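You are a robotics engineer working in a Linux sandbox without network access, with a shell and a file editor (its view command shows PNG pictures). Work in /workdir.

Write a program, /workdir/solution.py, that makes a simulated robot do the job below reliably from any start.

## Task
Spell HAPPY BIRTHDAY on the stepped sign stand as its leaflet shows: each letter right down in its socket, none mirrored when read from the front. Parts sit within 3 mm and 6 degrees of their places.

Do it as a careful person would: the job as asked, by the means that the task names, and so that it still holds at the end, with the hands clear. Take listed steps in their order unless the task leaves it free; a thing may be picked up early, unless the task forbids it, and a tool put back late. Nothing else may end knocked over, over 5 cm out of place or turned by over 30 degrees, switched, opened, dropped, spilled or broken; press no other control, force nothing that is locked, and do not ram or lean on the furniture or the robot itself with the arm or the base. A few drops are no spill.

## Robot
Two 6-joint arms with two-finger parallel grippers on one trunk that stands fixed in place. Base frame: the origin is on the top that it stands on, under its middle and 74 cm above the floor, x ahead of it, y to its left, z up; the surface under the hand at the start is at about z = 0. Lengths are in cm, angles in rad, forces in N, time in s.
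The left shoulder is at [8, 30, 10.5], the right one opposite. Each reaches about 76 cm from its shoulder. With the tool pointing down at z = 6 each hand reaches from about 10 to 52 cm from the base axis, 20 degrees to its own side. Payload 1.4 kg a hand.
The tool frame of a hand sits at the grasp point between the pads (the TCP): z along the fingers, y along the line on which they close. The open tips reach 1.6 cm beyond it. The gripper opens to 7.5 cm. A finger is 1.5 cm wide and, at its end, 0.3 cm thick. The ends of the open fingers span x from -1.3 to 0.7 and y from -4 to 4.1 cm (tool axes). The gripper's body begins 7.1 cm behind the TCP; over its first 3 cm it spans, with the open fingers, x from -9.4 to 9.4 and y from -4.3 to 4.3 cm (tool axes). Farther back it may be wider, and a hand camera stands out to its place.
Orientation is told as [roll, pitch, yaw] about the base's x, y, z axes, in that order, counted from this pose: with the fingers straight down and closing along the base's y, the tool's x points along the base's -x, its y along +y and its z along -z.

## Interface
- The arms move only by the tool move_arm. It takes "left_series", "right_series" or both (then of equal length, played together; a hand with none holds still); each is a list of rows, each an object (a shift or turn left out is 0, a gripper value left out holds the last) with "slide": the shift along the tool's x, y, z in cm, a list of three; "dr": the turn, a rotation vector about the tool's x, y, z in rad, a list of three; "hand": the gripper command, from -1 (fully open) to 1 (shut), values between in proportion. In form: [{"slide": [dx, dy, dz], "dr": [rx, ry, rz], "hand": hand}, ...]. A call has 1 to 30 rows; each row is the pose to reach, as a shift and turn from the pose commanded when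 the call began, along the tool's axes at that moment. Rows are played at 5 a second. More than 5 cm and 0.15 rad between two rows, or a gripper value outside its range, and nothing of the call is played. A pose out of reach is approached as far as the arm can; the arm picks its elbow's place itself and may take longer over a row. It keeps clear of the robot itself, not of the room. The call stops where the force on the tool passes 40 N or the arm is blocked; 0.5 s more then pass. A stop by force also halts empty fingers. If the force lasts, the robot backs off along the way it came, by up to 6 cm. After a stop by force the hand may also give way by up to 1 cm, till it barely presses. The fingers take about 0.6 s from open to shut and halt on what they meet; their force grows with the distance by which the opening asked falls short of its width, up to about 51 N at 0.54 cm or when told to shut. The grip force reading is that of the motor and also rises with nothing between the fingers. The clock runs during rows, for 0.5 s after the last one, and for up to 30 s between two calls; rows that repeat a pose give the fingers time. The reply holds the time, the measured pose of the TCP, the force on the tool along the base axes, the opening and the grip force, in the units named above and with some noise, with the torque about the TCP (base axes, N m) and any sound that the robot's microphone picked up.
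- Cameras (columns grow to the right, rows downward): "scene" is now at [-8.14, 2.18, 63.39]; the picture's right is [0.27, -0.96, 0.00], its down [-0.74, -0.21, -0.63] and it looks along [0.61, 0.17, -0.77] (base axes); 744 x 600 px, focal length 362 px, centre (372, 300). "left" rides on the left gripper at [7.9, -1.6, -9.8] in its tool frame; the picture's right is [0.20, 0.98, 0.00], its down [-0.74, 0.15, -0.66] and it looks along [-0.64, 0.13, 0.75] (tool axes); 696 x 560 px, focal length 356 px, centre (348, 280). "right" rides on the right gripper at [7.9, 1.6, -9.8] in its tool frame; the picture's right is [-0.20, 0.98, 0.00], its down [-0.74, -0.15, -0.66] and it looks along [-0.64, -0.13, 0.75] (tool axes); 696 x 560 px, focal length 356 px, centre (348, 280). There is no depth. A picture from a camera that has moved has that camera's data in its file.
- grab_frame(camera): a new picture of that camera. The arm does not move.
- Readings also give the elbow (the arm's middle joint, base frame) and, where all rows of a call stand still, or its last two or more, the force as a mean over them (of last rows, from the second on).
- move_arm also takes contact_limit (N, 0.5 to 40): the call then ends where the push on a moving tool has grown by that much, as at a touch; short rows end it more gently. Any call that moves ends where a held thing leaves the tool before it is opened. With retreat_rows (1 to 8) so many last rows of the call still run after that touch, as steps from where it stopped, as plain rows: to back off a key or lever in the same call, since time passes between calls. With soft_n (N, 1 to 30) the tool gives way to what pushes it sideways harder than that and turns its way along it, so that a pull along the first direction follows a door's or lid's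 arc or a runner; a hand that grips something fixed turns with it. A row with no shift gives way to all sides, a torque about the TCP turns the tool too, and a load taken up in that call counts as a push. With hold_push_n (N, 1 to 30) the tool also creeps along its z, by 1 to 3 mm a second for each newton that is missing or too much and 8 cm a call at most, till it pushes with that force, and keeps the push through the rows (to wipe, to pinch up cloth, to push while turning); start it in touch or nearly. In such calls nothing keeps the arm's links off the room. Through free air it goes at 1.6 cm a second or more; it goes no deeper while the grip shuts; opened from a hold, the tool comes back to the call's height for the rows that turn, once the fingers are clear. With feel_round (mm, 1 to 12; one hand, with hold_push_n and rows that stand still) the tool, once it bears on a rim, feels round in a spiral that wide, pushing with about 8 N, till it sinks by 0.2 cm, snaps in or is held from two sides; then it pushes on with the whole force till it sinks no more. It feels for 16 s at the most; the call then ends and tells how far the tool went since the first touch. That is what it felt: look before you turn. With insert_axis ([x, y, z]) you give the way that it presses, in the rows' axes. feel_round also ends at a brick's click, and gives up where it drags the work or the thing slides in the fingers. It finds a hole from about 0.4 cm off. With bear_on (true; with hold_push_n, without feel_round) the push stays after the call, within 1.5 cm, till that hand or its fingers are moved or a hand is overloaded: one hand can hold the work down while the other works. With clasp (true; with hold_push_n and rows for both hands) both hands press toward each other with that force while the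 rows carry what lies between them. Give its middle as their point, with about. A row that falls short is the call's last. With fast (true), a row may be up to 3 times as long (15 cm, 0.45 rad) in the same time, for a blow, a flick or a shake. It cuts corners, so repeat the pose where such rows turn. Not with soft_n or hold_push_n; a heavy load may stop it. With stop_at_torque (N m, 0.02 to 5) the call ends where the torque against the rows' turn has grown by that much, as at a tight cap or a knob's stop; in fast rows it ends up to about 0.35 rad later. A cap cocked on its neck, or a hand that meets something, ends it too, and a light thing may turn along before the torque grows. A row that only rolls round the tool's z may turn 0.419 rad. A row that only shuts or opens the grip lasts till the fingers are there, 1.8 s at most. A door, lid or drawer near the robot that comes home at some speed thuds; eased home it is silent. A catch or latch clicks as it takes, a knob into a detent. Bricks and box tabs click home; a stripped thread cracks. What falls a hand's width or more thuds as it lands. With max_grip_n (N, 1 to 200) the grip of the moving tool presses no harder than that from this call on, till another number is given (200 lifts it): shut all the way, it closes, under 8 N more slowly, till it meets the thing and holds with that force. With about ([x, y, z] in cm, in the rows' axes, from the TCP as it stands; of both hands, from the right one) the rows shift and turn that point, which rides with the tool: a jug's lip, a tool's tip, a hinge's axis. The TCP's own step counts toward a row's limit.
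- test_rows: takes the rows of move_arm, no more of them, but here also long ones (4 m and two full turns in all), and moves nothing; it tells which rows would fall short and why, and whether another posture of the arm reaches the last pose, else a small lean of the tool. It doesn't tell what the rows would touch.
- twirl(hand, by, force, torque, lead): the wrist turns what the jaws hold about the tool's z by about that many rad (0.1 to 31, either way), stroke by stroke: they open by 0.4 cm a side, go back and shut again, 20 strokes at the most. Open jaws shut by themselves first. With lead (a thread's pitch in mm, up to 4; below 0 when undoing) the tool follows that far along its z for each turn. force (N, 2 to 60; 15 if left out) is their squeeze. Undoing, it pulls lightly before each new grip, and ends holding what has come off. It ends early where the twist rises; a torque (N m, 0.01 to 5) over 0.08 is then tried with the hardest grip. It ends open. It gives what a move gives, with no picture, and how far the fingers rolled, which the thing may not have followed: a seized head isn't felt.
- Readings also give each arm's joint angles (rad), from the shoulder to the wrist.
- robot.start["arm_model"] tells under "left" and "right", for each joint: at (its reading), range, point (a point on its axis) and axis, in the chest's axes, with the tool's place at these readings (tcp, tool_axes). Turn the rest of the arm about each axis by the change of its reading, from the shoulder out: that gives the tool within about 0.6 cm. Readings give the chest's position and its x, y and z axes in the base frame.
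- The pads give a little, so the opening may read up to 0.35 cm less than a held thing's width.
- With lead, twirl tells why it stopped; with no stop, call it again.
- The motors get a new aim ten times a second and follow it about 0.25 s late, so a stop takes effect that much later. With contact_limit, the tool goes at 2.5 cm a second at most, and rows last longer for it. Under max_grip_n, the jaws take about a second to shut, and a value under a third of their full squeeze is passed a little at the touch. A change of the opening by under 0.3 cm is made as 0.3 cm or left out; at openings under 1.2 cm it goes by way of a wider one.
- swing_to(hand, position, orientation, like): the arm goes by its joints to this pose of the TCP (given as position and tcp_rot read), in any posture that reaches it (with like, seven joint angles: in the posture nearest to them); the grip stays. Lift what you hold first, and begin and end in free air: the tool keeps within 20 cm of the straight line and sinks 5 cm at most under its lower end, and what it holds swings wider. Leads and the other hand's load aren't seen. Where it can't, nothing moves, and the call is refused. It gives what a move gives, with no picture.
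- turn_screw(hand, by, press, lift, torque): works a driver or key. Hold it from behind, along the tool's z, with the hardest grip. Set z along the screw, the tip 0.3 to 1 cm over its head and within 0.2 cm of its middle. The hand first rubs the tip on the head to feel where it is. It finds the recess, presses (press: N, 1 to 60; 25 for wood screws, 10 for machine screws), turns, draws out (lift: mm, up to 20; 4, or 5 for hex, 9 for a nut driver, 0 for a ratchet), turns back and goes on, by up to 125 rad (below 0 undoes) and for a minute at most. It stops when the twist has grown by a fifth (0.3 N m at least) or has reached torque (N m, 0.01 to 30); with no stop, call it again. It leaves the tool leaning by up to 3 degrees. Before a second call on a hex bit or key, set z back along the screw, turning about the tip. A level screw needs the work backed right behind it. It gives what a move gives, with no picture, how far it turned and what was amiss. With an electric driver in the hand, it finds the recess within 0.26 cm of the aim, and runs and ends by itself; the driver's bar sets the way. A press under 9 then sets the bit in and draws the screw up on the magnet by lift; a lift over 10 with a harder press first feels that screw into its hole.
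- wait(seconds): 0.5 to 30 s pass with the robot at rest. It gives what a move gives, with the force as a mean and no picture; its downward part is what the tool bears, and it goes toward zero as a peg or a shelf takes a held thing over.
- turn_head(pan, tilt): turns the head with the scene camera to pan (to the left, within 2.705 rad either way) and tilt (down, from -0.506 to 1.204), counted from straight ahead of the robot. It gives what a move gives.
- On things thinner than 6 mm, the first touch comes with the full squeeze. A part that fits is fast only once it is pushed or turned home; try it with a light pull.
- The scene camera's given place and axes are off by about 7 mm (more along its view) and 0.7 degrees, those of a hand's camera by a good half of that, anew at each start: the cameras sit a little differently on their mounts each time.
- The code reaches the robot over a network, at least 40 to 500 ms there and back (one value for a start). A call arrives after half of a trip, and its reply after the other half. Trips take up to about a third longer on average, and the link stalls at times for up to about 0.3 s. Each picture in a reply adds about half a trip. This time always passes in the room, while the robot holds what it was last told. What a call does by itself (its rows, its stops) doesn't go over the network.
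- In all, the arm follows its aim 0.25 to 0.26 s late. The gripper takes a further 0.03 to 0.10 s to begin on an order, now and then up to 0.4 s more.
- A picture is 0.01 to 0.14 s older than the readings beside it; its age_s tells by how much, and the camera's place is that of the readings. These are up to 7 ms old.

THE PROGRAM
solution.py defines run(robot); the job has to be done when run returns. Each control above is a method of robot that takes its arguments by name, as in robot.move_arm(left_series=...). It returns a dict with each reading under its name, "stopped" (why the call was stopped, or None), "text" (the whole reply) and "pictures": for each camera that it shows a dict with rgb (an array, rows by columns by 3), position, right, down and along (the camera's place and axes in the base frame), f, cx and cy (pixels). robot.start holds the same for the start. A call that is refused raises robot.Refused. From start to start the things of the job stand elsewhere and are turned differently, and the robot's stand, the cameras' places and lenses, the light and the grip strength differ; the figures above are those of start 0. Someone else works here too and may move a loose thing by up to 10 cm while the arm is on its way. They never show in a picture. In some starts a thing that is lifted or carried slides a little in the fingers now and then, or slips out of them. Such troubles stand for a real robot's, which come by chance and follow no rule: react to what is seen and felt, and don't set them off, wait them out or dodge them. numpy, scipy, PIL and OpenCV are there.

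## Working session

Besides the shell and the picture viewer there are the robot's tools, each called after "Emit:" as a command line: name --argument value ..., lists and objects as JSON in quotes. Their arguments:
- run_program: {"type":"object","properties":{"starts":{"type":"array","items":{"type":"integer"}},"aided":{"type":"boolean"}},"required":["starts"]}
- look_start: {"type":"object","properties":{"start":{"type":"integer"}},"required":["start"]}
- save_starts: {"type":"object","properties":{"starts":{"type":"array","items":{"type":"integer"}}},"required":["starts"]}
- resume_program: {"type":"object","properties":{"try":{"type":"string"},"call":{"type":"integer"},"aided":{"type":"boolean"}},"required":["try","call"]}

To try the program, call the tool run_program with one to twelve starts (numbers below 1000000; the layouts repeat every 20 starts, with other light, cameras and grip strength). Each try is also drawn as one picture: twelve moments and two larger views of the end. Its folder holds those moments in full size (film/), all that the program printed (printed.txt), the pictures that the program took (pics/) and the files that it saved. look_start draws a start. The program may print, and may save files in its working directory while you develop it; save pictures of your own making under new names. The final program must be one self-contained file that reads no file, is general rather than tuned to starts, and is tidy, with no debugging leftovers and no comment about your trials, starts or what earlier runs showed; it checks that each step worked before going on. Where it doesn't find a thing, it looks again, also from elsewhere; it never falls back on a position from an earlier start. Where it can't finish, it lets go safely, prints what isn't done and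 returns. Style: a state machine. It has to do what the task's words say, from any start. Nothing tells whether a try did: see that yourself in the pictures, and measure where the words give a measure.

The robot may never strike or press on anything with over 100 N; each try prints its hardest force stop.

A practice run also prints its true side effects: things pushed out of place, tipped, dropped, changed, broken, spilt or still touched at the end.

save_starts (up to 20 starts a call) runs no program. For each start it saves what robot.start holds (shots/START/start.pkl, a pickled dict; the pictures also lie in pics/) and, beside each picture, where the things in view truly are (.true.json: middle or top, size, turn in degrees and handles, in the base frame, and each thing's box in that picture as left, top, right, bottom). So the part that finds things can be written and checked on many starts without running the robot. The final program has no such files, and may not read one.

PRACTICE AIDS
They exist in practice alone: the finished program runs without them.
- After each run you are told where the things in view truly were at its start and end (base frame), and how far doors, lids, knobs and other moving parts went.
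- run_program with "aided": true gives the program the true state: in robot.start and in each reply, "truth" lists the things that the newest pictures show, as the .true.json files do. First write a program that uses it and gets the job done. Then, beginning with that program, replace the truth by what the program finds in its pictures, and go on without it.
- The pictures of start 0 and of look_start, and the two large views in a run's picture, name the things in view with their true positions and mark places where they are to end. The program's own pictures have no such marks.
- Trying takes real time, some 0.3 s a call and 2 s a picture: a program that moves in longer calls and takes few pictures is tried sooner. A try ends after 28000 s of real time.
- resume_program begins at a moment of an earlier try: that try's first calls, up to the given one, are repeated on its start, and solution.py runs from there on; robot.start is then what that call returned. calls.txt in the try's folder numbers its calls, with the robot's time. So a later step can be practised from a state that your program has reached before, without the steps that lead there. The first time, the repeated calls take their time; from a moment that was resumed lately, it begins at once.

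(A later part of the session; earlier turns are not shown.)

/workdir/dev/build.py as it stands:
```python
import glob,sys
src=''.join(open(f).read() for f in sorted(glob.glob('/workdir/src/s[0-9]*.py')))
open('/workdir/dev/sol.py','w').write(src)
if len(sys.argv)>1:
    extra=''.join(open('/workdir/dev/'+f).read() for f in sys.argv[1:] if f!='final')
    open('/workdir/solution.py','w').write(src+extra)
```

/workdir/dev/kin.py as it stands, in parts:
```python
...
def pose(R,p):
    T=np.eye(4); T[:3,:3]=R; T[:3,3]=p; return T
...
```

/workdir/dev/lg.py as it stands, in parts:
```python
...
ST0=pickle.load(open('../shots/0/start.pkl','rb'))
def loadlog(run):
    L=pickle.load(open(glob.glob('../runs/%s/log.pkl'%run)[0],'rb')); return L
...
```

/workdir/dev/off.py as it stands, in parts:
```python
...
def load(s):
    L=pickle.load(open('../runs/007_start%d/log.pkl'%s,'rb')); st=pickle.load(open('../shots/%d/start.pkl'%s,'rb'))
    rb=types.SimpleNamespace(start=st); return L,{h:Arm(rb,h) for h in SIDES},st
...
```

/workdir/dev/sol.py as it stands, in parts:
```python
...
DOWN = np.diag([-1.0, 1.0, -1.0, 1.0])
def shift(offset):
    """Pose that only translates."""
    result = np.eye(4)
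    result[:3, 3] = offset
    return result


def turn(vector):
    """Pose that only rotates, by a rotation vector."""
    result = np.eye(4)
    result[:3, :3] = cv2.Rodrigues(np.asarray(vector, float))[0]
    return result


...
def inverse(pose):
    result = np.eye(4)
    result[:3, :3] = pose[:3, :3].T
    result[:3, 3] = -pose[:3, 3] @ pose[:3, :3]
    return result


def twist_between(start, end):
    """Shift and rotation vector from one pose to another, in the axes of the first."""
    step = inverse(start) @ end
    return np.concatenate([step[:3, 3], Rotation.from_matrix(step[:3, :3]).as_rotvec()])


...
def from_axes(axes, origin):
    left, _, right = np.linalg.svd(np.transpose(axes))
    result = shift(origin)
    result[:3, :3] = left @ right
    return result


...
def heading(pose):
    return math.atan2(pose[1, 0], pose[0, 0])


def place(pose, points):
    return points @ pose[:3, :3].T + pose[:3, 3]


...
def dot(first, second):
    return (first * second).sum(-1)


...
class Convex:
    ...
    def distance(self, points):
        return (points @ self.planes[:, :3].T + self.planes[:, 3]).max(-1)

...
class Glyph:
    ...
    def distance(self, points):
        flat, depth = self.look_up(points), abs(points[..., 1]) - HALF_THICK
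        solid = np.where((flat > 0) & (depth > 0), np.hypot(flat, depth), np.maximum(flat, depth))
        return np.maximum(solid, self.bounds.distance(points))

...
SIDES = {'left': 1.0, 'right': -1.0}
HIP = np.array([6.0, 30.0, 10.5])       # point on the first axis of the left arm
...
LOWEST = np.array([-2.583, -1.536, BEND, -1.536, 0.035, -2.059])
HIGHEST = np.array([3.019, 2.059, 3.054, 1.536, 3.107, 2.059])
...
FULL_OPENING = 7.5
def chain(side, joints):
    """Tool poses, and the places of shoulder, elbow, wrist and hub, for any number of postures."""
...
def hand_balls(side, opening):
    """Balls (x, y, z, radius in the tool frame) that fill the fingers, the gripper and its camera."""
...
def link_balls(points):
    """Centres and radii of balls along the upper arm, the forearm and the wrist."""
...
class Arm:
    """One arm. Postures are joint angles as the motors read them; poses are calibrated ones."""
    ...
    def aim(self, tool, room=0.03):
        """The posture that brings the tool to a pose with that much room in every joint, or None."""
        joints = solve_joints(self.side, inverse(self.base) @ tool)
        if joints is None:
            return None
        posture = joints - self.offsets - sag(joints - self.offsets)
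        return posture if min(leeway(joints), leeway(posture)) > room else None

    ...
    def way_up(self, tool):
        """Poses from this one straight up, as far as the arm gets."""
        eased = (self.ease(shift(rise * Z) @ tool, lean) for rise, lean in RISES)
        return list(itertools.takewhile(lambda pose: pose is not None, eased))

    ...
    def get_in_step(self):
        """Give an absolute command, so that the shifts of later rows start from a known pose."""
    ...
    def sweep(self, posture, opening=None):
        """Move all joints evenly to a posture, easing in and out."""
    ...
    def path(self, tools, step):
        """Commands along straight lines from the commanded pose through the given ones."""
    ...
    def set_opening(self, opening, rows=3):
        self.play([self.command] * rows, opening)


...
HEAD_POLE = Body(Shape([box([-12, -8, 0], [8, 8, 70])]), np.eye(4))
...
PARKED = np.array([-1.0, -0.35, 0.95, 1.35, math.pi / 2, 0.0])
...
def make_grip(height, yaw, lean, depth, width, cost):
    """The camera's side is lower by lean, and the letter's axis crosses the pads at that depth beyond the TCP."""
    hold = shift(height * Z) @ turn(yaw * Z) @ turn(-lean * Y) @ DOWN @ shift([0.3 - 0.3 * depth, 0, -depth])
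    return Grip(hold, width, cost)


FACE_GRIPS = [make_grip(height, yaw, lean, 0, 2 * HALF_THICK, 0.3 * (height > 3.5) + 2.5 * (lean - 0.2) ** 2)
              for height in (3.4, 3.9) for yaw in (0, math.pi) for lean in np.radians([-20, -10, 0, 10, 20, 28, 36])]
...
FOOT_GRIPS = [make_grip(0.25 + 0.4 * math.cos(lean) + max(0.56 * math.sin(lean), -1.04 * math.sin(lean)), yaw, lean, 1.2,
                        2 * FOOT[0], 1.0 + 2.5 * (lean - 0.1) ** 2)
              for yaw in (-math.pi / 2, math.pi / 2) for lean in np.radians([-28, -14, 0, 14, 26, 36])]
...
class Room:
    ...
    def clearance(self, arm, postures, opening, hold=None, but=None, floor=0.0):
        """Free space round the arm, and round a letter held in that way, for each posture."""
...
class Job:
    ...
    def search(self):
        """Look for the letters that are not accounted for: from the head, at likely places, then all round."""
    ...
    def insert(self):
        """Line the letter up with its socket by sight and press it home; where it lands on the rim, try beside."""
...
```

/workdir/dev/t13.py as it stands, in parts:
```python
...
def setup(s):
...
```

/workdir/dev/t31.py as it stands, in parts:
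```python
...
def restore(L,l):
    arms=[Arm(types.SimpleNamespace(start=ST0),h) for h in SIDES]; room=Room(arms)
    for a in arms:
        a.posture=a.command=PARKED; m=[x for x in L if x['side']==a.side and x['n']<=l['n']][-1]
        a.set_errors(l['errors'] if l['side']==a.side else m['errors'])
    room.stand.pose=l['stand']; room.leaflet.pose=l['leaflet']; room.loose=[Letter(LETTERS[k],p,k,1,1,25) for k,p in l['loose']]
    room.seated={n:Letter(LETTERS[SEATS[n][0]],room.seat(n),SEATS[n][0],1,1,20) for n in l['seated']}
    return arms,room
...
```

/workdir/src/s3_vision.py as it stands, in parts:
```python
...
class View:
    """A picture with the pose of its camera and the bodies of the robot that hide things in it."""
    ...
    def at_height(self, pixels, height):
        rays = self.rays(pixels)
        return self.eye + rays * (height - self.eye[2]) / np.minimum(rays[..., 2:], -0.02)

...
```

```bash
cd /workdir; grep -E "trouble|STOP|halted|moved in|MOVED|FAILED|gone|not shown|changed|divert|search|calibration" runs/019_start*/notes.txt | grep -v start201 | cut -c6-200 | sed 's/notes.txt://' | head -90; tail -n 30 runs/019_start204/notes.txt | cut -c1-200; cat > dev/push.py <<'EOF'
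import glob,re,sys,numpy as np
np.set_printoptions(precision=2,suppress=True,linewidth=200)
R=[]
for f in sorted(glob.glob('/workdir/runs/%s_start*/notes.txt'%sys.argv[1])):
    for l in open(f):
        if ' push ' in l: R.append(np.array(re.findall(r'-?\d+\.?\d*(?:e-?\d+)?',l.split('push')[1]),float))
R=np.array(R); first=(R[:,0]==0)&(R[:,1]==0)
print(len(R),'first probes',first.sum(),'first push ok',(R[first,9]<.25).mean(),'after rock',(R[first,12]<.25).mean(),'other probes ok',(R[~first,12]<.25).mean())
print('before-aim',(R[:,4:6]-R[:,2:4]).std(0),'final z',np.percentile(R[R[:,12]<.35,12],[0,10,50,90,100]))
print(R[R[:,12]>=.25][:,:13])
EOF
python dev/push.py 019
```

```text
019_start200/[65] calibration 16 16 1.018
019_start200/[66] search [] 13 0
019_start200/[229]   hold 20 38 111 [ 0.055 -0.002 -0.225 -0.003 -0.022 -0.   ] MOVED
019_start200/[354]   hold 36 81 111 [-0.029  0.005 -0.31   0.001  0.013 -0.002] MOVED
019_start202/[62] calibration 16 16 1.189
019_start202/[63] search [] 13 0
019_start203/[64] calibration 16 16 1.164
019_start203/[65] search [] 13 0
019_start203/[142]   hold 31 62 118 [ 0.017 -0.055 -0.206 -0.013 -0.017 -0.004] MOVED
019_start204/[62] calibration 16 16 1.356
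019_start204/[63] search [] 13 0
019_start204/[511] halted in choose no way to bring the letter to its seat
019_start204/[511] halted in choose no way to bring the letter to its seat
019_start204/[511] halted in choose no way to bring the letter to its seat
019_start204/[511] halted in choose no way to bring the letter to its seat
019_start204/[511] halted in choose no way to bring the letter to its seat
019_start204/[511] halted in choose no way to bring the letter to its seat
019_start204/[511] halted in choose no way to bring the letter to its seat
019_start204/[511] halted in choose no way to bring the letter to its seat
019_start204/[511] halted in choose no way to bring the letter to its seat
019_start204/[511] halted in choose no way to bring the letter to its seat
019_start204/[511] halted in choose no way to bring the letter to its seat
019_start205/[62] calibration 16 15 1.309
019_start205/[63] search [] 13 0
019_start205/[368]   hold 42 90 105 [-0.155 -0.021 -0.254 -0.001  0.02  -0.001] MOVED
019_start205/[425] STOP move_arm None [] [('left hand out of reach, approached as far as the arm can', "row 2 (row 2: the arm would meet the robot's body; short by 0.7 cm and 0.0 rad)")
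019_start205/[425] halted in pick left hand out of reach, approached as far as the arm can
019_start205/[434] STOP move_arm None [] [('left hand out of reach, approached as far as the arm can', "row 1 (row 1: the arm would meet the robot's body; short by 0.6 cm and 0.0 rad)")
019_start205/[434] halted in pick left hand out of reach, approached as far as the arm can
019_start205/[483]   hold 33 71 107 [-0.054 -0.014 -0.327 -0.003  0.01  -0.002] MOVED
019_start206/[61] calibration 16 16 1.463
019_start206/[62] search [] 13 0
019_start207/[62] calibration 16 16 1.423
019_start207/[64] search [] 13 0
019_start208/[67] calibration 16 16 1.658
019_start208/[69] gone D [29.965 35.729  2.542] 0.211 79.42
019_start208/[82] search [] 13 4
019_start208/[293]   hold 44 76 105 [-0.248 -0.022 -0.008 -0.004  0.045 -0.002] MOVED
019_start209/[63] calibration 16 16 0.974
019_start209/[64] search [] 13 0
019_start209/[206]   hold 34 72 97 [ 0.376 -0.055 -0.014  0.004 -0.086  0.005] MOVED
019_start210/[65] calibration 16 16 0.982
019_start210/[66] search [] 13 0
019_start212/[64] calibration 16 16 1.508
019_start212/[65] search [] 13 0
019_start212/[541]   hold 21 65 132 [ 0.003  0.015 -0.263  0.004  0.013 -0.   ] MOVED
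[451]   head 208 0.793 0.014
[453]   stand 93 0.645 0.177
[460]   hold 33 36 63 [-0.012 -0.077 -0.012  0.01   0.004 -0.004] 
[462]   head 179 0.76 0.012
[466]   hold 35 35 59 [ 0.072  0.001  0.014 -0.001 -0.01  -0.001] 
[466]   stand 12 0.0 0.0
[470]   hold 50 50 60 [ 0.034  0.015  0.018  0.002 -0.007 -0.001] 
[475] errand 10 D left 16 10 1.454 0.358
[476]   head 254 0.815 0.019
[480]   stand 58 0.448 0.145
[489]   hold 57 57 98 [-0.091  0.061 -0.011 -0.007  0.005 -0.005] 
[491]   head 254 0.803 0.02
[494]   hold 69 69 98 [-0.016 -0.016  0.011 -0.003  0.003 -0.003] 
[494]   stand 80 0.95 0.153
[498]   hold 25 25 70 [ 0.008 -0.012  0.005 -0.003 -0.    -0.   ] 
[498]   stand 59 0.712 0.155
[507]   push (0, 0) [-0.095  0.023] [-0.089  0.075] 1.145 [-0.063  0.051] -0.109 [-0.063  0.051] -0.109 [ 1.7 -3.1  5.8]
[511]   stand 95 0.895 0.11
[511]   seat 10 D [0.78, 0.73, 0.49] [ 0.001  0.03   0.015  0.002 -0.001  0.009]
[511] halted in choose no way to bring the letter to its seat
[511] halted in choose no way to bring the letter to its seat
[511] halted in choose no way to bring the letter to its seat
[511] halted in choose no way to bring the letter to its seat
[511] halted in choose no way to bring the letter to its seat
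[511] halted in choose no way to bring the letter to its seat
[511] halted in choose no way to bring the letter to its seat
[511] halted in choose no way to bring the letter to its seat
[511] halted in choose no way to bring the letter to its seat
[511] halted in choose no way to bring the letter to its seat
[511] halted in choose no way to bring the letter to its seat
167 first probes 151 first push ok 0.847682119205298 after rock 0.9337748344370861 other probes ok 0.5625
before-aim [0.05 0.05] final z [-0.28 -0.12 -0.03  0.05  0.35]
[[ 0.    0.    0.    0.    0.05  0.05  1.06  0.41 -0.19  0.85  0.41 -0.19  0.85]
 [ 0.    0.    0.07 -0.    0.2  -0.11  1.56  0.69 -0.24  0.82  0.69 -0.24  0.82]
 [ 0.    0.    0.    0.    0.01  0.03  0.97  0.11  0.04  0.76  0.36  0.15  0.74]
 [ 0.    0.   -0.22  0.06 -0.23  0.08  1.11 -0.25  0.03  0.75 -0.47 -0.12  0.7 ]
 [-0.2   0.   -0.42  0.06 -0.4   0.06  1.12 -0.48 -0.08  0.77 -0.66 -0.18  0.73]
 [ 0.    0.   -0.09  0.06 -0.09  0.06  1.05 -0.12 -0.02  0.63 -0.38 -0.2   0.58]
 [-0.2   0.   -0.29  0.06 -0.28  0.09  1.19 -0.24  0.    0.7  -0.56 -0.19  0.64]
 [ 0.    0.    0.    0.    0.07 -0.13  1.27  0.5  -0.25  0.76  0.65 -0.75  0.78]
 [ 0.    0.   -0.03 -0.01 -0.09 -0.06  1.15 -0.16  0.11  0.4  -0.19  0.13  0.37]
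 [-0.2   0.   -0.23 -0.01 -0.34 -0.01  1.07 -0.28  0.13  0.35 -0.27  0.15  0.35]
 [ 0.2   0.    0.17 -0.01  0.07  0.03  1.25  0.09  0.04  1.11  0.09  0.04  1.11]
 [ 0.    0.2  -0.03  0.19 -0.2   0.16  1.06 -0.25  0.09  0.34 -0.27  0.1   0.31]
 [ 0.    0.   -0.13  0.07 -0.11 -0.04  1.28 -0.14 -0.1   0.75 -0.22 -0.48  0.68]
 [-0.2   0.   -0.33  0.07 -0.36  0.14  0.94 -0.35  0.03  0.7  -0.42 -0.22  0.68]
 [ 0.    0.   -0.03 -0.04  0.06 -0.07  1.01  0.01 -0.03  0.83  0.01 -0.03  0.83]
 [ 0.    0.   -0.11  0.09 -0.12  0.09  0.97 -0.1   0.14  0.62 -0.25 -0.17  0.61]
 [-0.2   0.   -0.31  0.09 -0.28  0.14  1.09 -0.29  0.07  0.61 -0.39 -0.23  0.6 ]]
```

```bash
cd /workdir; sed -n '/^\[41[5-9]\]/p;/^\[4[2-5][0-9]\]/p' runs/019_start205/notes.txt | cut -c1-160; cd dev; cat > t35.py <<'EOF'
from t31 import *
from t13 import setup
def why(room,letter,grips):
    for arm in room.arms:
        c=Counter(); best=[]
        for i,g in enumerate(grips):
            way=arm.way_up(letter.pose@g.hold)
            if len(way)<4: c['reach%d'%len(way)]+=1; continue
            P=np.array([arm.aim(t) for t in way])
            if abs(np.diff(P,axis=0)).max()>0.5: c['jump']+=1; continue
            t=min(room.clearance(arm,P[:-1],w,but=letter).min() for w in (g.width,g.wide)); gate=room.clearance(arm,P[-1],g.wide,g.hold,letter)[0]
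            best.append((round(min(t,gate-0.4),2),i,P[0].round(2).tolist()))
        print('  ',arm.side,dict(c),sorted(best)[::-1][:3])
WIDE=[make_grip(h,yaw,lean,0,1.276,0) for h in (3.4,4.2) for yaw in (0,math.pi) for lean in np.radians([-44,-36,-28,44,52,58])]
if __name__=='__main__':
  for run,kinds in (('019_start201','D'),('019_start204','AY')):
    L=loadlog(run); l=L[-1]; arms,room=restore(L,l)
    for x in room.loose:
        if x.kind in kinds: print(run,x.kind,x.pose[:2,3],math.degrees(heading(x.pose))); why(room,x,FACE_GRIPS+FOOT_GRIPS); why(room,x,WIDE)
  for s,p in ((11,(54.2,17.7)),(13,(55.8,-18.4))):
    arms,room=setup(s); print(s,room.stand.pose[:2,3],math.degrees(heading(room.stand.pose)),(inverse(room.stand.pose)@room.leaflet.pose)[:2,3],[(x.kind,x.pose[:2,3].round().tolist()) for x in room.loose])
    for x in room.loose:
        if np.linalg.norm(x.pose[:2,3]-p)<1: print(s,x.kind,x.pose[:2,3],math.degrees(heading(x.pose))); why(room,x,FACE_GRIPS+FOOT_GRIPS); why(room,x,WIDE)
  L=loadlog('019_start205')
  for l in L:
    if 415<l['n']<450: print(l['n'],l['state'],l['side'],l['posture'],l['errand'][0],l['errand'][5][:2,3])
EOF
python t35.py
```

```text
[416]   stand 93 0.935 0.086
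[416]   seat 10 D [0.87, 0.81, 0.55] [ 0.03   0.015  0.025 -0.001 -0.008 -0.004]
[416] errand 11 A left 36 None 6.373 0.997
[417]   head 148 0.709 0.011
[422]   stand 0 0.0 0.0
[425] STOP move_arm None [] [('left hand out of reach, approached as far as the arm can', "row 2 (row 2: the arm would meet the robot's body; short by 0.7 cm an
[425] halted in pick left hand out of reach, approached as far as the arm can
[427] errand 11 A left 35 None 6.535 0.997
[428]   head 191 0.717 0.015
[431]   stand 0 0.0 0.0
[434] STOP move_arm None [] [('left hand out of reach, approached as far as the arm can', "row 1 (row 1: the arm would meet the robot's body; short by 0.6 cm an
[434] halted in pick left hand out of reach, approached as far as the arm can
[436] errand 11 A left 29 None 6.915 0.997
[437]   head 191 0.728 0.015
[442]   stand 0 0.0 0.0
[448]   hold 101 101 125 [ 0.019 -0.087  0.041  0.003 -0.004 -0.004] 
[450]   head 214 0.72 0.012
[454]   hold 107 107 124 [-0.002  0.004  0.009  0.002  0.001 -0.   ] 
[454]   stand 40 0.625 0.161
[457]   hold 105 105 124 [ 0.001  0.     0.001 -0.    -0.001  0.   ] 
019_start201 D [14.654 26.933] 76.68087993576079
   left {'reach0': 12, 'reach3': 2} [(np.float64(-1.58), 21, [1.09, -0.36, 2.56, 1.2, 1.82, -0.72]), (np.float64(-1.67), 7, [1.09, -0.35, 2.58, 1.17, 1.82, -0.72]), (np.float64(-2.06), 22, [0.95, -0.53, 2.59, 1.2, 1.73, -0.88])]
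   right {'reach0': 36} [(np.float64(-3.94), 19, [1.42, 1.06, 0.59, 0.99, 1.6, 0.11]), (np.float64(-3.97), 5, [1.42, 1.05, 0.62, 0.96, 1.6, 0.11]), (np.float64(-4.14), 20, [1.43, 0.84, 1.05, 0.61, 1.61, 0.11])]
   left {'reach0': 12} [(np.float64(-0.74), 19, [1.23, -0.06, 2.51, 1.23, 1.92, -0.52]), (np.float64(-1.05), 20, [1.17, -0.21, 2.53, 1.22, 1.88, -0.61]), (np.float64(-1.14), 8, [1.17, -0.19, 2.55, 1.18, 1.88, -0.61])]
   right {'reach0': 18} [(np.float64(-4.03), 15, [1.43, 0.71, 1.32, 0.32, 1.63, 0.11]), (np.float64(-4.03), 3, [1.43, 0.72, 1.34, 0.29, 1.63, 0.11]), (np.float64(-4.04), 17, [1.44, 0.6, 1.68, -0.17, 1.65, 0.09])]
019_start204 A [15.46  33.335] 101.08303914333294
   left {'reach0': 12} [(np.float64(-0.52), 14, [-0.98, -0.33, 2.54, 1.14, 1.34, 0.75]), (np.float64(-0.59), 0, [-0.98, -0.31, 2.55, 1.11, 1.34, 0.74]), (np.float64(-0.97), 15, [-0.84, -0.49, 2.56, 1.13, 1.44, 0.91])]
   right {'reach0': 40} []
   left {'reach0': 12} [(np.float64(0.45), 12, [-1.18, 0.11, 2.45, 1.21, 1.18, 0.45]), (np.float64(0.33), 1, [-1.13, -0.02, 2.49, 1.14, 1.23, 0.54]), (np.float64(0.27), 0, [-1.18, 0.14, 2.46, 1.17, 1.19, 0.45])]
   right {'reach0': 18} [(np.float64(-1.95), 16, [1.36, 0.95, 0.97, 0.28, 1.28, -0.22]), (np.float64(-1.98), 4, [1.36, 0.96, 0.99, 0.25, 1.28, -0.22]), (np.float64(-2.18), 17, [1.35, 0.88, 1.17, 0.04, 1.24, -0.19])]
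019_start204 Y [11.314 11.375] 46.60364495669892
   left {'reach0': 14} [(np.float64(0.19), 28, [1.08, 0.42, 1.93, 1.22, 1.4, 0.26]), (np.float64(0.18), 29, [1.12, 0.19, 2.1, 1.03, 1.46, 0.33]), (np.float64(0.16), 27, [0.94, -0.36, 2.48, 0.85, 0.93, -1.36])]
   right {'reach0': 22} [(np.float64(0.18), 28, [1.17, 0.42, 1.9, 0.59, 1.13, 2.0]), (np.float64(-1.39), 39, [1.3, 0.4, 1.78, 0.56, 1.04, -0.96]), (np.float64(-2.38), 38, [1.37, 0.46, 1.65, 0.71, 1.21, -0.94])]
   left {'reach0': 6} [(np.float64(1.65), 22, [0.7, -0.27, 2.51, 0.93, 0.64, -1.67]), (np.float64(1.47), 13, [0.56, -0.17, 2.55, 0.86, 0.94, 1.32]), (np.float64(1.47), 1, [0.56, -0.15, 2.57, 0.82, 0.94, 1.32])]
   right {'reach0': 18} [(np.float64(-7.99), 15, [1.59, 0.23, 2.0, 0.24, 2.1, 0.65]), (np.float64(-7.99), 3, [1.59, 0.25, 2.02, 0.2, 2.1, 0.65]), (np.float64(-8.62), 16, [1.63, 0.2, 2.13, 0.03, 2.2, 0.62])]
11 [36.9 -0.3] -91.0 [ 6.57  12.008] [('H', [20.0, -15.0]), ('A', [32.0, 34.0]), ('P', [44.0, -20.0]), ('P', [54.0, 18.0]), ('Y', [22.0, 7.0]), ('B', [30.0, -20.0]), ('I', [19.0, 17.0]), ('R', [27.0, -8.0]), ('T', [19.0, -0.0]), ('H', [37.0, -25.0]), ('D', [37.0, 27.0]), ('A', [15.0, -13.0]), ('Y', [45.0, 36.0])]
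11 P [54.2 17.7] -67.0
   left {'reach0': 29} [(np.float64(-0.8), 20, [0.14, 0.67, 1.29, 0.8, 1.04, -0.93]), (np.float64(-0.8), 6, [0.14, 0.68, 1.31, 0.78, 1.04, -0.93]), (np.float64(-1.9), 19, [0.18, 0.75, 1.13, 0.96, 1.17, -0.93])]
   right {'reach0': 40} []
   left {'reach0': 18} [(np.float64(0.15), 16, [0.06, 0.58, 1.55, 0.47, 0.79, -0.89]), (np.float64(0.14), 17, [0.03, 0.56, 1.64, 0.33, 0.69, -0.86]), (np.float64(0.14), 15, [0.1, 0.62, 1.43, 0.65, 0.91, -0.92])]
   right {'reach0': 24} []
13 [45.4  4. ] -94.0 [-4.29   7.914] [('H', [35.0, -2.0]), ('A', [32.0, 38.0]), ('P', [56.0, -18.0]), ('P', [34.0, 24.0]), ('Y', [32.0, 19.0]), ('B', [43.0, -17.0]), ('I', [39.0, 32.0]), ('R', [32.0, 9.0]), ('T', [26.0, 2.0]), ('H', [45.0, -26.0]), ('D', [33.0, 29.0]), ('A', [25.0, -8.0]), ('Y', [38.0, 41.0])]
13 P [ 55.8 -18.4] -154.0
   left {'reach0': 40} []
   right {'reach0': 26} [(np.float64(-0.67), 27, [0.2, 0.56, 1.51, 0.44, 1.42, -0.21]), (np.float64(-0.76), 13, [0.2, 0.57, 1.52, 0.42, 1.42, -0.21]), (np.float64(-1.72), 26, [0.21, 0.68, 1.27, 0.7, 1.46, -0.22])]
   left {'reach0': 24} []
   right {'reach0': 18} [(np.float64(0.97), 22, [0.17, 0.42, 1.88, -0.07, 1.35, -0.18]), (np.float64(0.77), 10, [0.17, 0.44, 1.89, -0.09, 1.35, -0.18]), (np.float64(0.45), 21, [0.18, 0.48, 1.7, 0.19, 1.38, -0.2])]
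416 let_go left [ 0.749  0.313  1.485  1.292  1.552 -0.834] D [31.022  9.85 ]
422 pick left [-1.326 -0.574  2.38   1.283  1.563  1.228] A [12.172 39.778]
431 pick left [-1.6   -0.454  2.372  1.298  1.359  0.936] A [12.263 39.645]
442 pick left [-0.351 -0.407  2.351  1.297  1.749 -0.933] A [12.293 39.619]
448 pick left [-0.355 -0.325  2.578  1.002  1.75  -0.94 ] A [12.092 39.513]
```

```bash
cd /workdir/dev; cat > exp9.py <<'EOF'

def run(robot):
    arms = [Arm(robot, s) for s in SIDES]; rng = np.random.default_rng(int(time.time() * 1000) % 100000)
    for arm in arms:
        arm.get_in_step(); arm.sweep(np.append(arm.posture[0], PARKED[1:]), FULL_OPENING); arm.sweep(PARKED)
    out = []
    for arm in arms:
        other = arms[1 - arms.index(arm)]
        home = np.array([0.3, 0.0, 1.6, 1.2, 1.57, 0.0]); arm.sweep(home)
        for opening in (2.8, 4.7):
            arm.set_opening(opening, 5)
            start = chain(arm.side, arm.command)[0]
            for i in range(350):
                while True:
                    centre, reach = [(HIP * [1, SIDES[arm.side], 0], (5, 16)), (np.array([-3, 0, 0]), (6, 20)), (HIP * [1, -SIDES[arm.side], 0], (6, 18))][rng.choice(3, p=[0.6, 0.2, 0.2])]
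                    a = rng.uniform(-1.9, 1.9); p = centre + rng.uniform(*reach) * np.array([math.cos(a), math.sin(a), 0]) + rng.uniform(1.5, 9) * Z
                    tool = shift(p) @ turn(rng.uniform(0, 6.3) * Z) @ turn([rng.normal(0, 0.15), rng.uniform(-1, 0.8), 0]) @ DOWN
                    q = arm.aim(tool, 0.05)
                    if q is not None: break
                via = np.clip(q + [0, 0, -0.7, 0, 0, 0], LOWEST + 0.05, HIGHEST - 0.05)
                Q = np.vstack([np.linspace(home, via, 9)[1:], np.linspace(via, q, 21)[1:]])
                rows = [dict(slide=t[:3].tolist(), dr=t[3:].tolist()) for t in (twist_between(start, x) for x in chain(arm.side, Q)[0])]
                try:
                    r = robot.test_rows(**{arm.side + '_series': rows}); text = r['text']
                except robot.Refused as e:
                    text = 'REFUSED ' + str(e)
                out.append((arm.side, opening, Q, text, other.posture))
        arm.sweep(PARKED)
    pickle.dump(out, open('tests.pkl', 'wb'))
    for o in out[:6]: print(o[3][:500])
EOF
python build.py dbg.py exp9.py
```

```text
(no output)
```

Emit:
run_program --starts '[1]'

```text
start 1: the program ran to its end; ended at 173 s after 1414 calls; force stops 0; side effects: none; picture: runs/020_start1/film.png
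truly, at the start (base frame, cm): birthday sign stand middle [39.1, 15.8, 3.4], turned -92.0 degrees; capital h sign letter middle [13.4, 12.4, 2.5], turned -125.0 degrees; capital a sign letter middle [19.7, 44.8, 2.5], turned 68.0 degrees; capital p sign letter middle [39.2, -5.2, 2.5], turned -147.0 degrees; capital p sign letter middle [45.6, 40.2, 2.5], turned -63.0 degrees; capital y sign letter middle [21.9, 19.8, 2.5], turned -129.0 degrees; capital b sign letter middle [31.4, -5.9, 2.5], turned -100.0 degrees; capital i sign letter middle [34.7, 38.1, 2.5], turned 118.0 degrees; capital r sign letter middle [27.7, 17.9, 2.5], turned -91.0 degrees; capital t sign letter middle [19.1, 12.2, 2.5], turned -150.0 degrees; capital h sign letter middle [35.3, -17.1, 2.5], turned -83.0 degrees; capital d sign letter middle [14.8, 27.1, 2.5], turned 77.0 degrees; capital a sign letter middle [27.1, -13.9, 2.5], turned 134.0 degrees; capital y sign letter middle [46.5, 47.1, 2.5], turned 31.0 degrees; screen panel middle [42.0, -27.0, 2.0], turned -90.0 degrees; eraser bar middle [33.0, -27.0, 2.8], turned 0.0 degrees
truly, at the end (base frame, cm): birthday sign stand middle [39.1, 15.8, 3.4], turned -92.0 degrees; capital h sign letter middle [13.4, 12.4, 2.5], turned -125.0 degrees; capital p sign letter middle [39.2, -5.2, 2.5], turned -147.0 degrees; capital p sign letter middle [45.6, 40.2, 2.5], turned -63.0 degrees; capital y sign letter middle [21.9, 19.8, 2.5], turned -129.0 degrees; capital b sign letter middle [31.4, -5.9, 2.5], turned -100.0 degrees; capital i sign letter middle [34.7, 38.1, 2.5], turned 118.0 degrees; capital r sign letter middle [27.7, 17.9, 2.5], turned -91.0 degrees; capital t sign letter middle [19.1, 12.2, 2.5], turned -150.0 degrees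; capital h sign letter middle [35.3, -17.1, 2.5], turned -83.0 degrees; capital d sign letter middle [14.8, 27.1, 2.5], turned 77.0 degrees; capital a sign letter middle [27.1, -13.9, 2.5], turned 134.0 degrees; capital y sign letter middle [46.5, 47.1, 2.5], turned 31.0 degrees
every row is in reach
left hand would fall short: row 24, 25, 26, 27, 28 (row 24: the arm would meet the robot's body; short by 0.9 cm and 0.035 rad; no clear posture reaches the last pose from here)
left hand would fall short: row 17, 18, 19, 20, 21, 22, 23, 24, 25, 26, 27, 28 (row 17: the arm would meet the robot's body; short by 0.5 cm and 0.017 rad; no clear posture reaches the last pose from here)
left hand would fall short: row 26, 27, 28 (row 26: the arm would meet the robot's body; short by 1.0 cm and 0.035 rad; no clear posture reaches the last pose from here)
left hand would fall short: row 7, 8, 9, 10, 11, 12, 13, 14, 15, 16, 17, 18, 19, 20, 21, 22, 23, 24, 25, 26, 27, 28 (row 7: the arm would meet the other arm; short by 0.6 cm and 0.017 rad; another posture of the arm reaches the last pose)
left hand would fall short: row 8, 26, 27, 28 (row 8: joint 4 at its end (1 is at the shoulder); short by 3.8 cm and 4.747 rad; no clear posture reaches the last pose from here; it does with the tool turned by [0.297, -0.297, 0.314] rad about the base axes)
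```

```bash
cd /workdir/dev; cat > t36.py <<'EOF'
from lg import *
import re
D=pickle.load(open('../runs/020_start1/tests.pkl','rb'))
S=[]  # side, opening, free posture, blocked posture, reason
F=[]
for side,op,Q,text,oq in D:
    if 'every row' in text: F+= [(side,op,q) for q in Q[8:]]; continue
    m=re.search(r'\(row (\d+): ([^;]*); short by ([\d.]+) cm',text)
    if not m: continue
    k=int(m.group(1))-1
    if k>=1: S.append((side,op,Q[k-1],Q[k],m.group(2),float(m.group(3))))
    F+=[(side,op,q) for q in Q[8:k]]
if __name__=='__main__':
  print(Counter(s[4][:40] for s in S),len(F))
  arms={h:Arm(types.SimpleNamespace(start=ST0),h) for h in SIDES}
  def parts(side,op,q):
    tool,pts=chain(side,q); b=hand_balls(side,op); P=place(tool,b[:,:3]); r=b[:,3]
    links,lr=link_balls(pts)
    trunk=np.vstack([links[:5],pts[:1]*[1,1,0.4]])
    own=np.linalg.norm(P[:,None]-trunk,axis=2)-r[:,None]-5.5
    A=np.vstack([P,links]); R=np.concatenate([r,lr])
    pole=HEAD_POLE.distance(A)-R
    ob=np.linalg.norm((A-HIP*[1,-SIDES[side],0])[:,:2],axis=1)-R
    i,j=np.unravel_index(own.argmin(),own.shape)
    return own.min(),pole.min(),ob.min(),i,j,pole.argmin(),ob.argmin(),P[i]
  for s in [s for s in S if 'body' in s[4]][:70]:
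    a=parts(*s[:2],s[2]); b=parts(*s[:2],s[3]); print(s[0],s[1],np.array(a[:3]).round(1),np.array(b[:3]).round(1),*b[3:7],b[7].round(1),s[5],s[3].round(2))
EOF
python t36.py
```

```text
Counter({"the arm would meet the robot's body": 772, 'the arm would meet the other arm': 150, 'joint 4 at its end (1 is at the shoulder': 50, 'joint 6 at its end (1 is at the shoulder': 3, 'the arm is stretched': 2, "the arm can't take that pose from this p": 2, 'joint 4, 6 at its end (1 is at the shoul': 1}) 18384
left 2.8 [-1.1  1.7 40.3] [-1.5  1.8 40.4] 125 0 141 141 [ 1.9 25.5 13. ] 0.9 [ 1.15 -0.74  2.57  0.99  1.6   0.31]
left 2.8 [-1.5  9.5 50.1] [-2.2  9.5 50.1] 125 1 133 133 [ 7.2 31.  17.8] 0.5 [-0.45 -0.89  2.33  1.13  1.31 -0.29]
left 2.8 [ 3.1  1.7 33.9] [ 2.2  2.3 34.3] 7 5 116 138 [ 5.8 20.6  5.6] 1.0 [1.04 0.21 2.24 1.45 1.36 0.72]
left 2.8 [ 14.7 -10.2  18.8] [16.4 -9.6 21.6] 125 3 119 7 [ 6.5  3.7 28. ] 4.6 [ 1.99  0.04  1.65  0.98  2.03 -0.94]
left 2.8 [16.9 -8.3 22.2] [ 18.9 -10.4  23.4] 125 4 141 9 [ 9.1  5.  32.9] 2.2 [ 1.85 -0.16  1.48  1.03  1.58 -0.97]
left 2.8 [15.7 -9.5 23. ] [16.8 -9.4 26.3] 125 2 115 107 [-3.9 10.3 26.8] 3.6 [ 1.9  -0.34  1.78  0.65  1.53  0.07]
left 2.8 [-2.4 13.  51. ] [-2.9 13.  51. ] 125 2 133 133 [ 6.2 33.9 19.6] 1.0 [-1.43 -0.25  2.32  1.3   1.52 -0.19]
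left 2.8 [19.5 -9.6 20.4] [19.4 -9.6 21. ] 124 4 140 9 [ 2.3  0.6 36.2] 1.2 [ 1.7  -0.01  1.59  1.08  1.49 -1.37]
left 2.8 [-1.6 -0.7 37.4] [-2.4 -0.7 37.4] 125 0 133 133 [ 9.3 33.9 14.3] 1.6 [-1.43 -0.88  2.46  0.93  1.78  0.17]
left 2.8 [-0.5  5.7 44.1] [-1.3  5.7 44.1] 94 0 141 141 [ 6.7 23.8 13.2] 0.8 [ 1.1  -0.84  2.42  1.46  1.11 -1.41]
left 2.8 [-2.3 15.4 53.4] [-2.9 15.4 53.4] 125 1 133 133 [ 7.7 34.8 18. ] 0.9 [-1.01 -0.17  2.34  1.22  1.55 -0.23]
left 2.8 [ 2.1 19.5 57.5] [ 1.6 19.5 57.5] 9 5 128 128 [10.1 37.9  5.6] 0.8 [-1.57  0.05  2.28  1.36  1.34  0.3 ]
left 2.8 [ 12.8 -10.7  20.6] [13.5 -9.9 26.2] 125 4 123 107 [ 2.3  6.7 30. ] 4.4 [ 1.94  0.03  1.32  1.19  1.52 -0.55]
left 2.8 [-1.8 17.7 55.7] [-2.3 17.6 55.7] 125 2 119 133 [12.3 28.6 18.7] 0.6 [-0.12 -0.02  2.33  1.28  1.37 -0.07]
left 2.8 [12.2 -9.8 22. ] [11.3 -9.8 22.4] 125 0 141 107 [ 7.1  9.9 15.7] 1.2 [ 1.7  -0.2   2.11  0.58  1.57 -0.42]
left 2.8 [-0.1 12.4 53.8] [-0.9 12.4 53.8] 103 0 133 134 [12.2 29.2 14.1] 0.3 [-0.24 -1.08  2.5   1.39  1.28 -1.9 ]
left 2.8 [19.  -8.7 28.6] [19.  -6.1 32. ] 124 4 125 125 [-4.4 14.2 44.6] 7.5 [ 2.15 -0.34  1.55  1.16  1.48 -1.58]
left 2.8 [-1.1  5.9 44.4] [-1.9  6.1 44.6] 127 0 141 141 [ 9.  24.3 13.6] 0.6 [ 1.05 -0.81  2.62  1.42  2.48  1.51]
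left 2.8 [-2.4 14.4 54.3] [-2.8 14.5 54.4] 125 2 137 125 [11.  26.2 19.3] 0.8 [0.16 0.01 2.35 1.39 1.78 0.19]
left 2.8 [ 0. -1. 37.] [-0.6 -0.3 37.7] 119 0 141 141 [11.6 24.4 11.1] 1.4 [ 1.52 -0.41  2.68  1.11  2.2  -0.72]
left 2.8 [-0.7 12.5 51.1] [-1.5 12.5 51. ] 104 0 102 102 [11.6 28.4 13.6] 1.2 [-0.19 -1.02  2.48  1.4   1.04 -1.35]
left 2.8 [ 0.2  1.6 32.5] [-0.2  1.5 33. ] 125 2 137 141 [ 5.5 21.6 18.6] 0.6 [ 1.15 -0.03  2.27  1.29  1.64  0.19]
left 2.8 [ 1.3  6.4 44.3] [ 0.5  6.5 44.5] 109 0 138 141 [11.  22.6 12. ] 0.8 [ 0.73 -0.39  2.42  1.28  1.41  0.62]
left 2.8 [ 14.5 -11.7  16.6] [15.5 -9.8 21.9] 125 4 138 9 [ 1.   0.7 27.9] 2.6 [ 1.98  0.24  1.22  1.14  1.64 -0.66]
left 2.8 [-0.9  1.7 39.4] [-1.2  1.7 39.9] 125 0 107 107 [13.3 29.1 10. ] 0.6 [ 1.04 -0.63  2.6   0.99  1.17 -0.87]
left 2.8 [-0.8 -2.2 35.8] [-1.1 -2.2 35.8] 125 1 133 133 [ 0.7 31.3 14.9] 0.8 [-1.49 -0.97  2.46  1.19  1.31 -0.71]
left 2.8 [-1.4  7.9 46.1] [-2.1  7.7 45.9] 125 1 102 102 [ 6.8 30.7 16.5] 0.9 [ 0.85 -1.26  2.36  1.06  1.44 -0.28]
left 2.8 [-0.7  5.4 43.4] [-1.5  5.4 43.4] 94 0 141 141 [ 6.9 23.5 12.4] 1.2 [ 1.41 -0.9   2.45  1.46  1.2  -1.72]
left 2.8 [11.6 -3.9 23.2] [13.4 -9.6 24.5] 125 3 122 141 [12.   9.4 28.5] 0.3 [ 1.76 -0.09  1.66  1.2   1.76 -0.86]
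left 2.8 [-1.7 14.9 54.6] [-2.3 15.  54.6] 125 1 110 138 [ 4.8 28.2 18.6] 0.3 [ 0.22 -0.88  2.33  1.25  1.65  0.05]
left 2.8 [-1.3 -1.  37.3] [-2.  -0.7 37.7] 125 1 107 107 [ 4.  26.7 16.9] 1.0 [ 1.99 -0.65  2.35  1.06  1.72 -0.03]
left 2.8 [18.  -9.3 22.8] [ 19.9 -10.2  24.3] 124 4 141 9 [ 2.5  4.8 38.7] 3.3 [ 1.72 -0.2   1.7   0.92  1.19 -1.06]
left 2.8 [-0.2  5.8 43.8] [-1.  6. 44.] 84 0 107 107 [ 6.8 23.5 13.1] 0.5 [ 1.25 -0.96  2.41  1.36  1.34 -0.85]
left 2.8 [-0.2  4.2 42.3] [-1.1  4.3 42.5] 110 0 141 141 [ 7.7 23.2 14. ] 0.8 [ 1.34 -0.83  2.53  1.43  2.09 -1.09]
left 2.8 [20.  -9.6 21. ] [19.9 -9.4 21.4] 124 4 125 2 [ 8.4  4.4 36.5] 0.7 [ 1.48 -0.21  1.8   0.83  1.62  1.23]
left 2.8 [-1.2  2.5 40.6] [-1.5  2.5 40.6] 125 1 133 133 [ 0.5 31.3 16.1] 1.3 [-1.38 -0.72  2.5   1.18  1.62 -0.55]
left 2.8 [ 2.5 -2.3 35.7] [ 1.7 -1.9 36.1] 108 0 141 141 [ 8.2 20.1 12.3] 1.0 [ 1.52 -0.5   2.43  1.32  1.77  1.75]
left 2.8 [ 19.3 -11.4  18.9] [20.4 -8.1 22.5] 124 4 138 9 [-9.1  1.1 35.6] 7.3 [ 2.05  0.08  1.54  0.96  1.75 -1.24]
left 2.8 [16.9 -8.7 20.8] [16.4 -9.1 20.9] 125 2 110 141 [14.9  5.9 19.9] 0.7 [ 1.56 -0.01  1.8   1.04  1.3  -1.07]
left 2.8 [-1.7 10.3 49.4] [-2.2 10.3 49.4] 125 1 133 133 [ 9.3 27.4 17.6] 0.4 [-0.6  -0.59  2.39  1.29  1.8   0.3 ]
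left 2.8 [ 4.  -5.1 20.8] [ 3.4 -5.2 21.4] 125 2 113 141 [ 5.7 15.5 17.8] 0.5 [ 1.5   0.19  1.99  1.21  1.53 -0.06]
left 2.8 [  7.6 -11.6  19.9] [  7.5 -10.9  24.5] 125 4 138 141 [ 2.7  9.9 29.4] 4.3 [ 1.95  0.17  1.34  1.48  1.71 -0.41]
left 2.8 [-1.5  6.6 45.1] [-2.   6.6 45.1] 125 0 7 7 [-0.9 30.6 12.3] 1.1 [ 2.77 -1.3   2.55  1.03  2.33  0.71]
left 2.8 [-0.7  4.3 42.3] [-1.5  4.4 42.4] 115 0 125 125 [11.5 25.  12. ] 0.9 [ 0.49 -0.55  2.6   1.32  1.08  1.1 ]
left 2.8 [-1.  10.9 50. ] [-1.9 11.1 50.2] 79 5 110 119 [10.6 26.   3.4] 1.1 [ 0.35 -0.08  2.57  1.09  1.36  0.25]
left 2.8 [-0.3  0.5 38.8] [-0.9  0.9 39.2] 104 0 141 141 [11.8 26.6 12.5] 0.4 [ 1.29 -0.56  2.52  1.36  1.99 -0.55]
left 2.8 [10.1 -6.4 22.1] [11.  -9.8 25.5] 125 2 141 107 [ 9.  10.7 24. ] 3.5 [ 1.88 -0.07  1.88  1.06  1.95 -0.7 ]
left 2.8 [-2.4 16.  54. ] [-2.7 16.  54. ] 125 2 133 133 [10.9 31.1 19.5] 0.6 [-0.98 -0.14  2.41  1.31  1.35  0.03]
left 2.8 [ 1.8 -5.7 31.4] [ 0.8 -5.7 31.9] 9 5 141 141 [ 6.5 21.8  6. ] 1.2 [ 1.57 -0.23  2.32  1.34  1.66  0.54]
left 2.8 [-0.6  8.1 46.4] [-1.5  7.7 46.6] 113 0 141 141 [12.6 26.7 12.2] 0.9 [ 0.7  -0.54  2.59  1.3   2.   -1.28]
left 2.8 [19.4 -4.5 22.9] [20.1 -9.6 20.8] 124 4 126 102 [ 4.4  0.4 37. ] 0.5 [ 1.62 -0.03  1.61  0.96  2.14  0.93]
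left 2.8 [-0.6  9.  48.3] [-1.2  9.  48.3] 125 1 138 141 [12.2 30.6 16.5] 0.3 [ 0.53 -0.39  2.38  1.05  1.8  -0.32]
left 2.8 [ 1.7 -5.  28.2] [ 1.1 -5.  29. ] 125 1 138 141 [ 0.5 21.5 15. ] 0.7 [ 1.51 -0.01  2.35  1.12  1.61  0.36]
left 2.8 [-1.3  4.6 43.1] [-1.7  4.7 43.3] 125 0 110 102 [ 2.7 24.1 11.7] 0.8 [ 1.16 -0.98  2.59  0.94  1.84  0.44]
left 2.8 [-1.1 15.9 54. ] [-2.1 15.9 54. ] 9 5 133 133 [10.2 33.3  4.2] 0.4 [-1.03 -0.14  2.44  1.3   1.44  0.23]
left 2.8 [ 0.   5.9 46.5] [-0.9  5.9 46.5] 112 0 133 133 [10.5 34.9 14.8] 0.5 [-0.63 -0.97  2.54  1.25  1.34  1.74]
left 2.8 [ 0.4  2.4 40.5] [-0.4  2.4 40.5] 104 0 133 133 [ 5.9 38.2 11.6] 1.4 [-1.49 -0.71  2.5   1.21  1.47 -0.95]
left 2.8 [ 9.7 -5.6 15.8] [  9.8 -11.3  16.7] 125 3 137 141 [-0.7  8.5 19.4] 1.8 [1.74 0.28 1.61 1.22 1.76 0.19]
left 2.8 [-0.7  5.4 44.1] [-1.4  5.6 44.2] 119 0 107 107 [11.1 24.4 10.9] 0.3 [ 0.45 -0.66  2.65  1.18  0.84 -1.48]
left 2.8 [-0.4 15.3 54.8] [-1.2 15.3 54.8] 104 0 133 131 [12.6 33.3 11.3] 0.7 [-0.15 -0.7   2.52  1.29  1.49 -1.26]
left 2.8 [ 0.1  8.3 48.5] [-0.8  8.3 48.5] 112 0 133 133 [11.7 34.5 14.2] 0.6 [-0.54 -0.85  2.54  1.21  1.37  1.92]
left 2.8 [-1.8 -6.5 31.5] [-2.5 -6.5 31.5] 125 1 133 133 [ 6.8 26.7 16.4] 0.4 [-1.54 -1.4   2.32  1.19  1.72 -0.  ]
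left 2.8 [ 8.1 -6.4 22. ] [ 8.1 -9.6 24.6] 125 2 122 141 [ 7.1 13.1 23.9] 1.6 [ 1.82 -0.05  1.8   1.17  1.9  -0.41]
left 2.8 [-0.4 10.8 49.7] [-1.3 10.5 49.8] 102 0 141 141 [12.7 27.2 11.5] 0.9 [ 0.5  -0.57  2.48  1.33  1.89 -1.89]
left 2.8 [-1.3  6.  44. ] [-1.6  5.8 43.9] 125 2 141 141 [11.7 34.  19.7] 0.5 [ 1.75 -0.94  2.4   1.43  1.82 -0.41]
left 2.8 [-0.5 10.  48.1] [-1.3 10.  48.1] 69 0 133 133 [ 3.8 36.4 10.4] 1.0 [-1.98 -0.39  2.35  1.42  1.5   0.29]
left 2.8 [-0.3 11.7 50.7] [-1.1 11.7 50.7] 89 0 133 133 [12.7 30.3 12.2] 0.4 [-0.5  -0.57  2.39  1.41  1.38  0.53]
left 2.8 [ 1.6  3.5 38.3] [ 0.8  3.4 38.8] 110 0 141 141 [ 9.7 21.   8.2] 1.5 [ 1.11 -0.36  2.63  1.03  1.9  -1.63]
left 2.8 [ 5.  -5.5 26.3] [ 4.2 -9.8 27.7] 125 2 141 141 [-0.1 20.3 23.1] 1.3 [ 1.71 -0.21  2.    1.24  1.33  0.12]
left 2.8 [-0.1  9.7 49. ] [-0.5  9.8 49.2] 125 2 113 93 [ 7.4 23.4 20.1] 0.4 [ 0.36 -0.24  2.41  1.28  1.22  0.17]
```

```bash
cd /workdir/dev; cat > t37.py <<'EOF'
from t36 import *
from scipy.optimize import minimize
B=[s for s in S if 'body' in s[4] and s[5]<3]; rng=np.random.default_rng(0)
data=[(s[0],s[1],s[3],1) for s in B]+[(s[0],s[1],s[2],0) for s in B]+[(*F[i],0) for i in rng.choice(len(F),1500,replace=False)]
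def prep(side,op,q):
    tool,pts=chain(side,q); b=hand_balls(side,op); links,lr=link_balls(pts)
    m=np.array([1,SIDES[side],1]); return place(tool,b[:,:3])*m,b[:,3],pts*m,links*m,lr
P,R,J,Lk,LR=map(np.array,zip(*[prep(*d[:3]) for d in data])); y=np.array([d[3] for d in data])
b=hand_balls('left',2.8); grp=np.zeros(len(b),int); grp[110:122]=1; grp[122:125]=2; grp[125:]=3
def seg(p,a,b):
    d=b-a; t=np.clip(dot(p-a,d)/dot(d,d),0,1); return np.linalg.norm(p-a-t[...,None]*d,axis=-1)
def parts(v):
    r=R+np.array([0,*v[:3]])[grp]
    base=(seg(P,np.array([6+v[3],30,-5.]),np.array([6+v[3],30,v[4]]))-r-v[5]).min(1)
    up=(seg(P,J[:,:1],J[:,1:2])-r-v[6]).min(1)
    A=np.concatenate([P,Lk],1); AR=np.concatenate([r,LR],1)
    pole=(seg(A,np.array([v[7],0,-5.]),np.array([v[7],0,70.]))-AR-v[8]).min(1)
    return np.array([base,up,pole])
def loss(v):
    d=parts(v).min(0); return np.mean(np.minimum(np.logaddexp(0,np.where(y,d,-d)/0.3),4+0.05*abs(d)))
if __name__=='__main__':
  v=np.array([0,0,0,0,8,5,4.5,-3,3.])
  for _ in range(2): v=minimize(loss,v,method='Powell',options=dict(maxfev=700)).x; print(v,loss(v))
  d=parts(v); w=d.argmin(0); m=d.min(0)
  for k in range(3): print(k,'blocked',(w[y==1]==k).sum(),np.percentile(m[(y==1)&(w==k)],[5,50,90,97,100]),'free',np.percentile(m[(y==0)&(w==k)],[0,1,5,50]))
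  for i in np.argsort(-m*y)[:12]: print(data[i][0],d[:,i],data[i][2],chain(data[i][0],data[i][2])[0][:3,3])
EOF
time python t37.py; python - <<'EOF'
import sys; sys.path.insert(0,'/workdir/dev'); import os; os.chdir('/workdir/dev')
from lg import *
p=ST0['pictures']['scene']; v=View(p,np.ones(3,np.float32)*160,from_axes([p['right'],p['down'],p['along']],p['position']))
for n,px in dict(poleL=(369,522),poleR=(438,522),poleT=(404,487),poleB=(404,562),plate1=(183,432),plate2=(293,471),plate3=(301,428),rp1=(537,504),rp2=(538,556),rp3=(686,599)).items(): print(n,v.at_height(np.array(px,float),0))
EOF
```

```text
[ 0.281  1.313 -1.394 -0.824  9.878  5.993  4.659 -7.004  2.86 ] 0.40934588667686683
[ 0.405  1.397 -1.294 -1.719  8.385  6.349  4.58  -7.25   3.059] 0.40760043435811605
0 blocked 40 [-1.088 -0.229  4.053  4.504  4.614] free [-0.505 -0.476 -0.413  0.961]
1 blocked 571 [-1.096 -0.225  1.333  2.564  6.049] free [-1.048 -0.633 -0.188  4.052]
2 blocked 105 [-4.764 -0.294  5.114  6.922 12.295] free [-3.188 -2.424 -0.761  7.111]
right [40.364 17.051 12.295] [1.339 1.017 0.582 1.31  1.405 0.956] [11.808 22.057  6.527]
left [20.335 15.312  7.896] [1.233 0.468 1.689 1.267 1.203 0.649] [7.339 0.631 5.395]
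right [11.162 11.481  6.956] [ 1.462 -0.254  2.545  0.043  1.41  -0.114] [7.324 2.011 4.704]
left [15.182 13.913  6.932] [ 1.234 -0.164  2.326  0.64   1.052  1.935] [ 4.581 -1.697  9.721]
left [16.915  9.038  6.847] [ 1.505  0.444  1.616  1.327  1.462 -0.139] [6.642 2.246 5.89 ]
left [10.002  9.133  6.338] [ 1.306 -0.283  2.363  0.49   0.99  -0.483] [6.127 1.231 8.171]
right [18.633 16.787  6.111] [1.349 0.056 2.038 0.89  1.18  1.912] [3.219 3.897 9.091]
right [10.517  6.049  6.745] [ 1.452  0.158  2.013  1.201  1.493 -0.406] [ 8.846 -9.865  5.126]
right [14.373  8.732  6.02 ] [ 1.515  0.236  1.909  1.266  1.661 -0.576] [11.119 -8.135  5.999]
right [19.766 15.76   5.681] [1.418 0.105 1.821 1.083 1.37  0.622] [ 4.723 -0.097 10.405]
left [10.195  5.569  6.659] [ 1.504  0.188  1.988  1.214  1.53  -0.056] [6.929 9.675 5.218]
left [13.616  8.106  5.51 ] [ 1.574  0.305  1.842  1.212  1.787 -0.238] [10.512  5.46   5.426]
poleL [0.103 4.86  0.   ]
poleR [ 2.885 -5.156 -0.   ]
poleT [6.198 0.798 0.   ]
poleB [-3.268 -1.26   0.   ]
plate1 [ 4.403 39.767  0.   ]
plate2 [ 3.669 18.757 -0.   ]
plate3 [10.558 20.219  0.   ]
rp1 [  9.373 -19.556   0.   ]
rp2 [  2.555 -19.615   0.   ]
rp3 [  2.958 -38.799   0.   ]
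real	2m6.167s
user	1m46.953s
sys	0m18.960s
```

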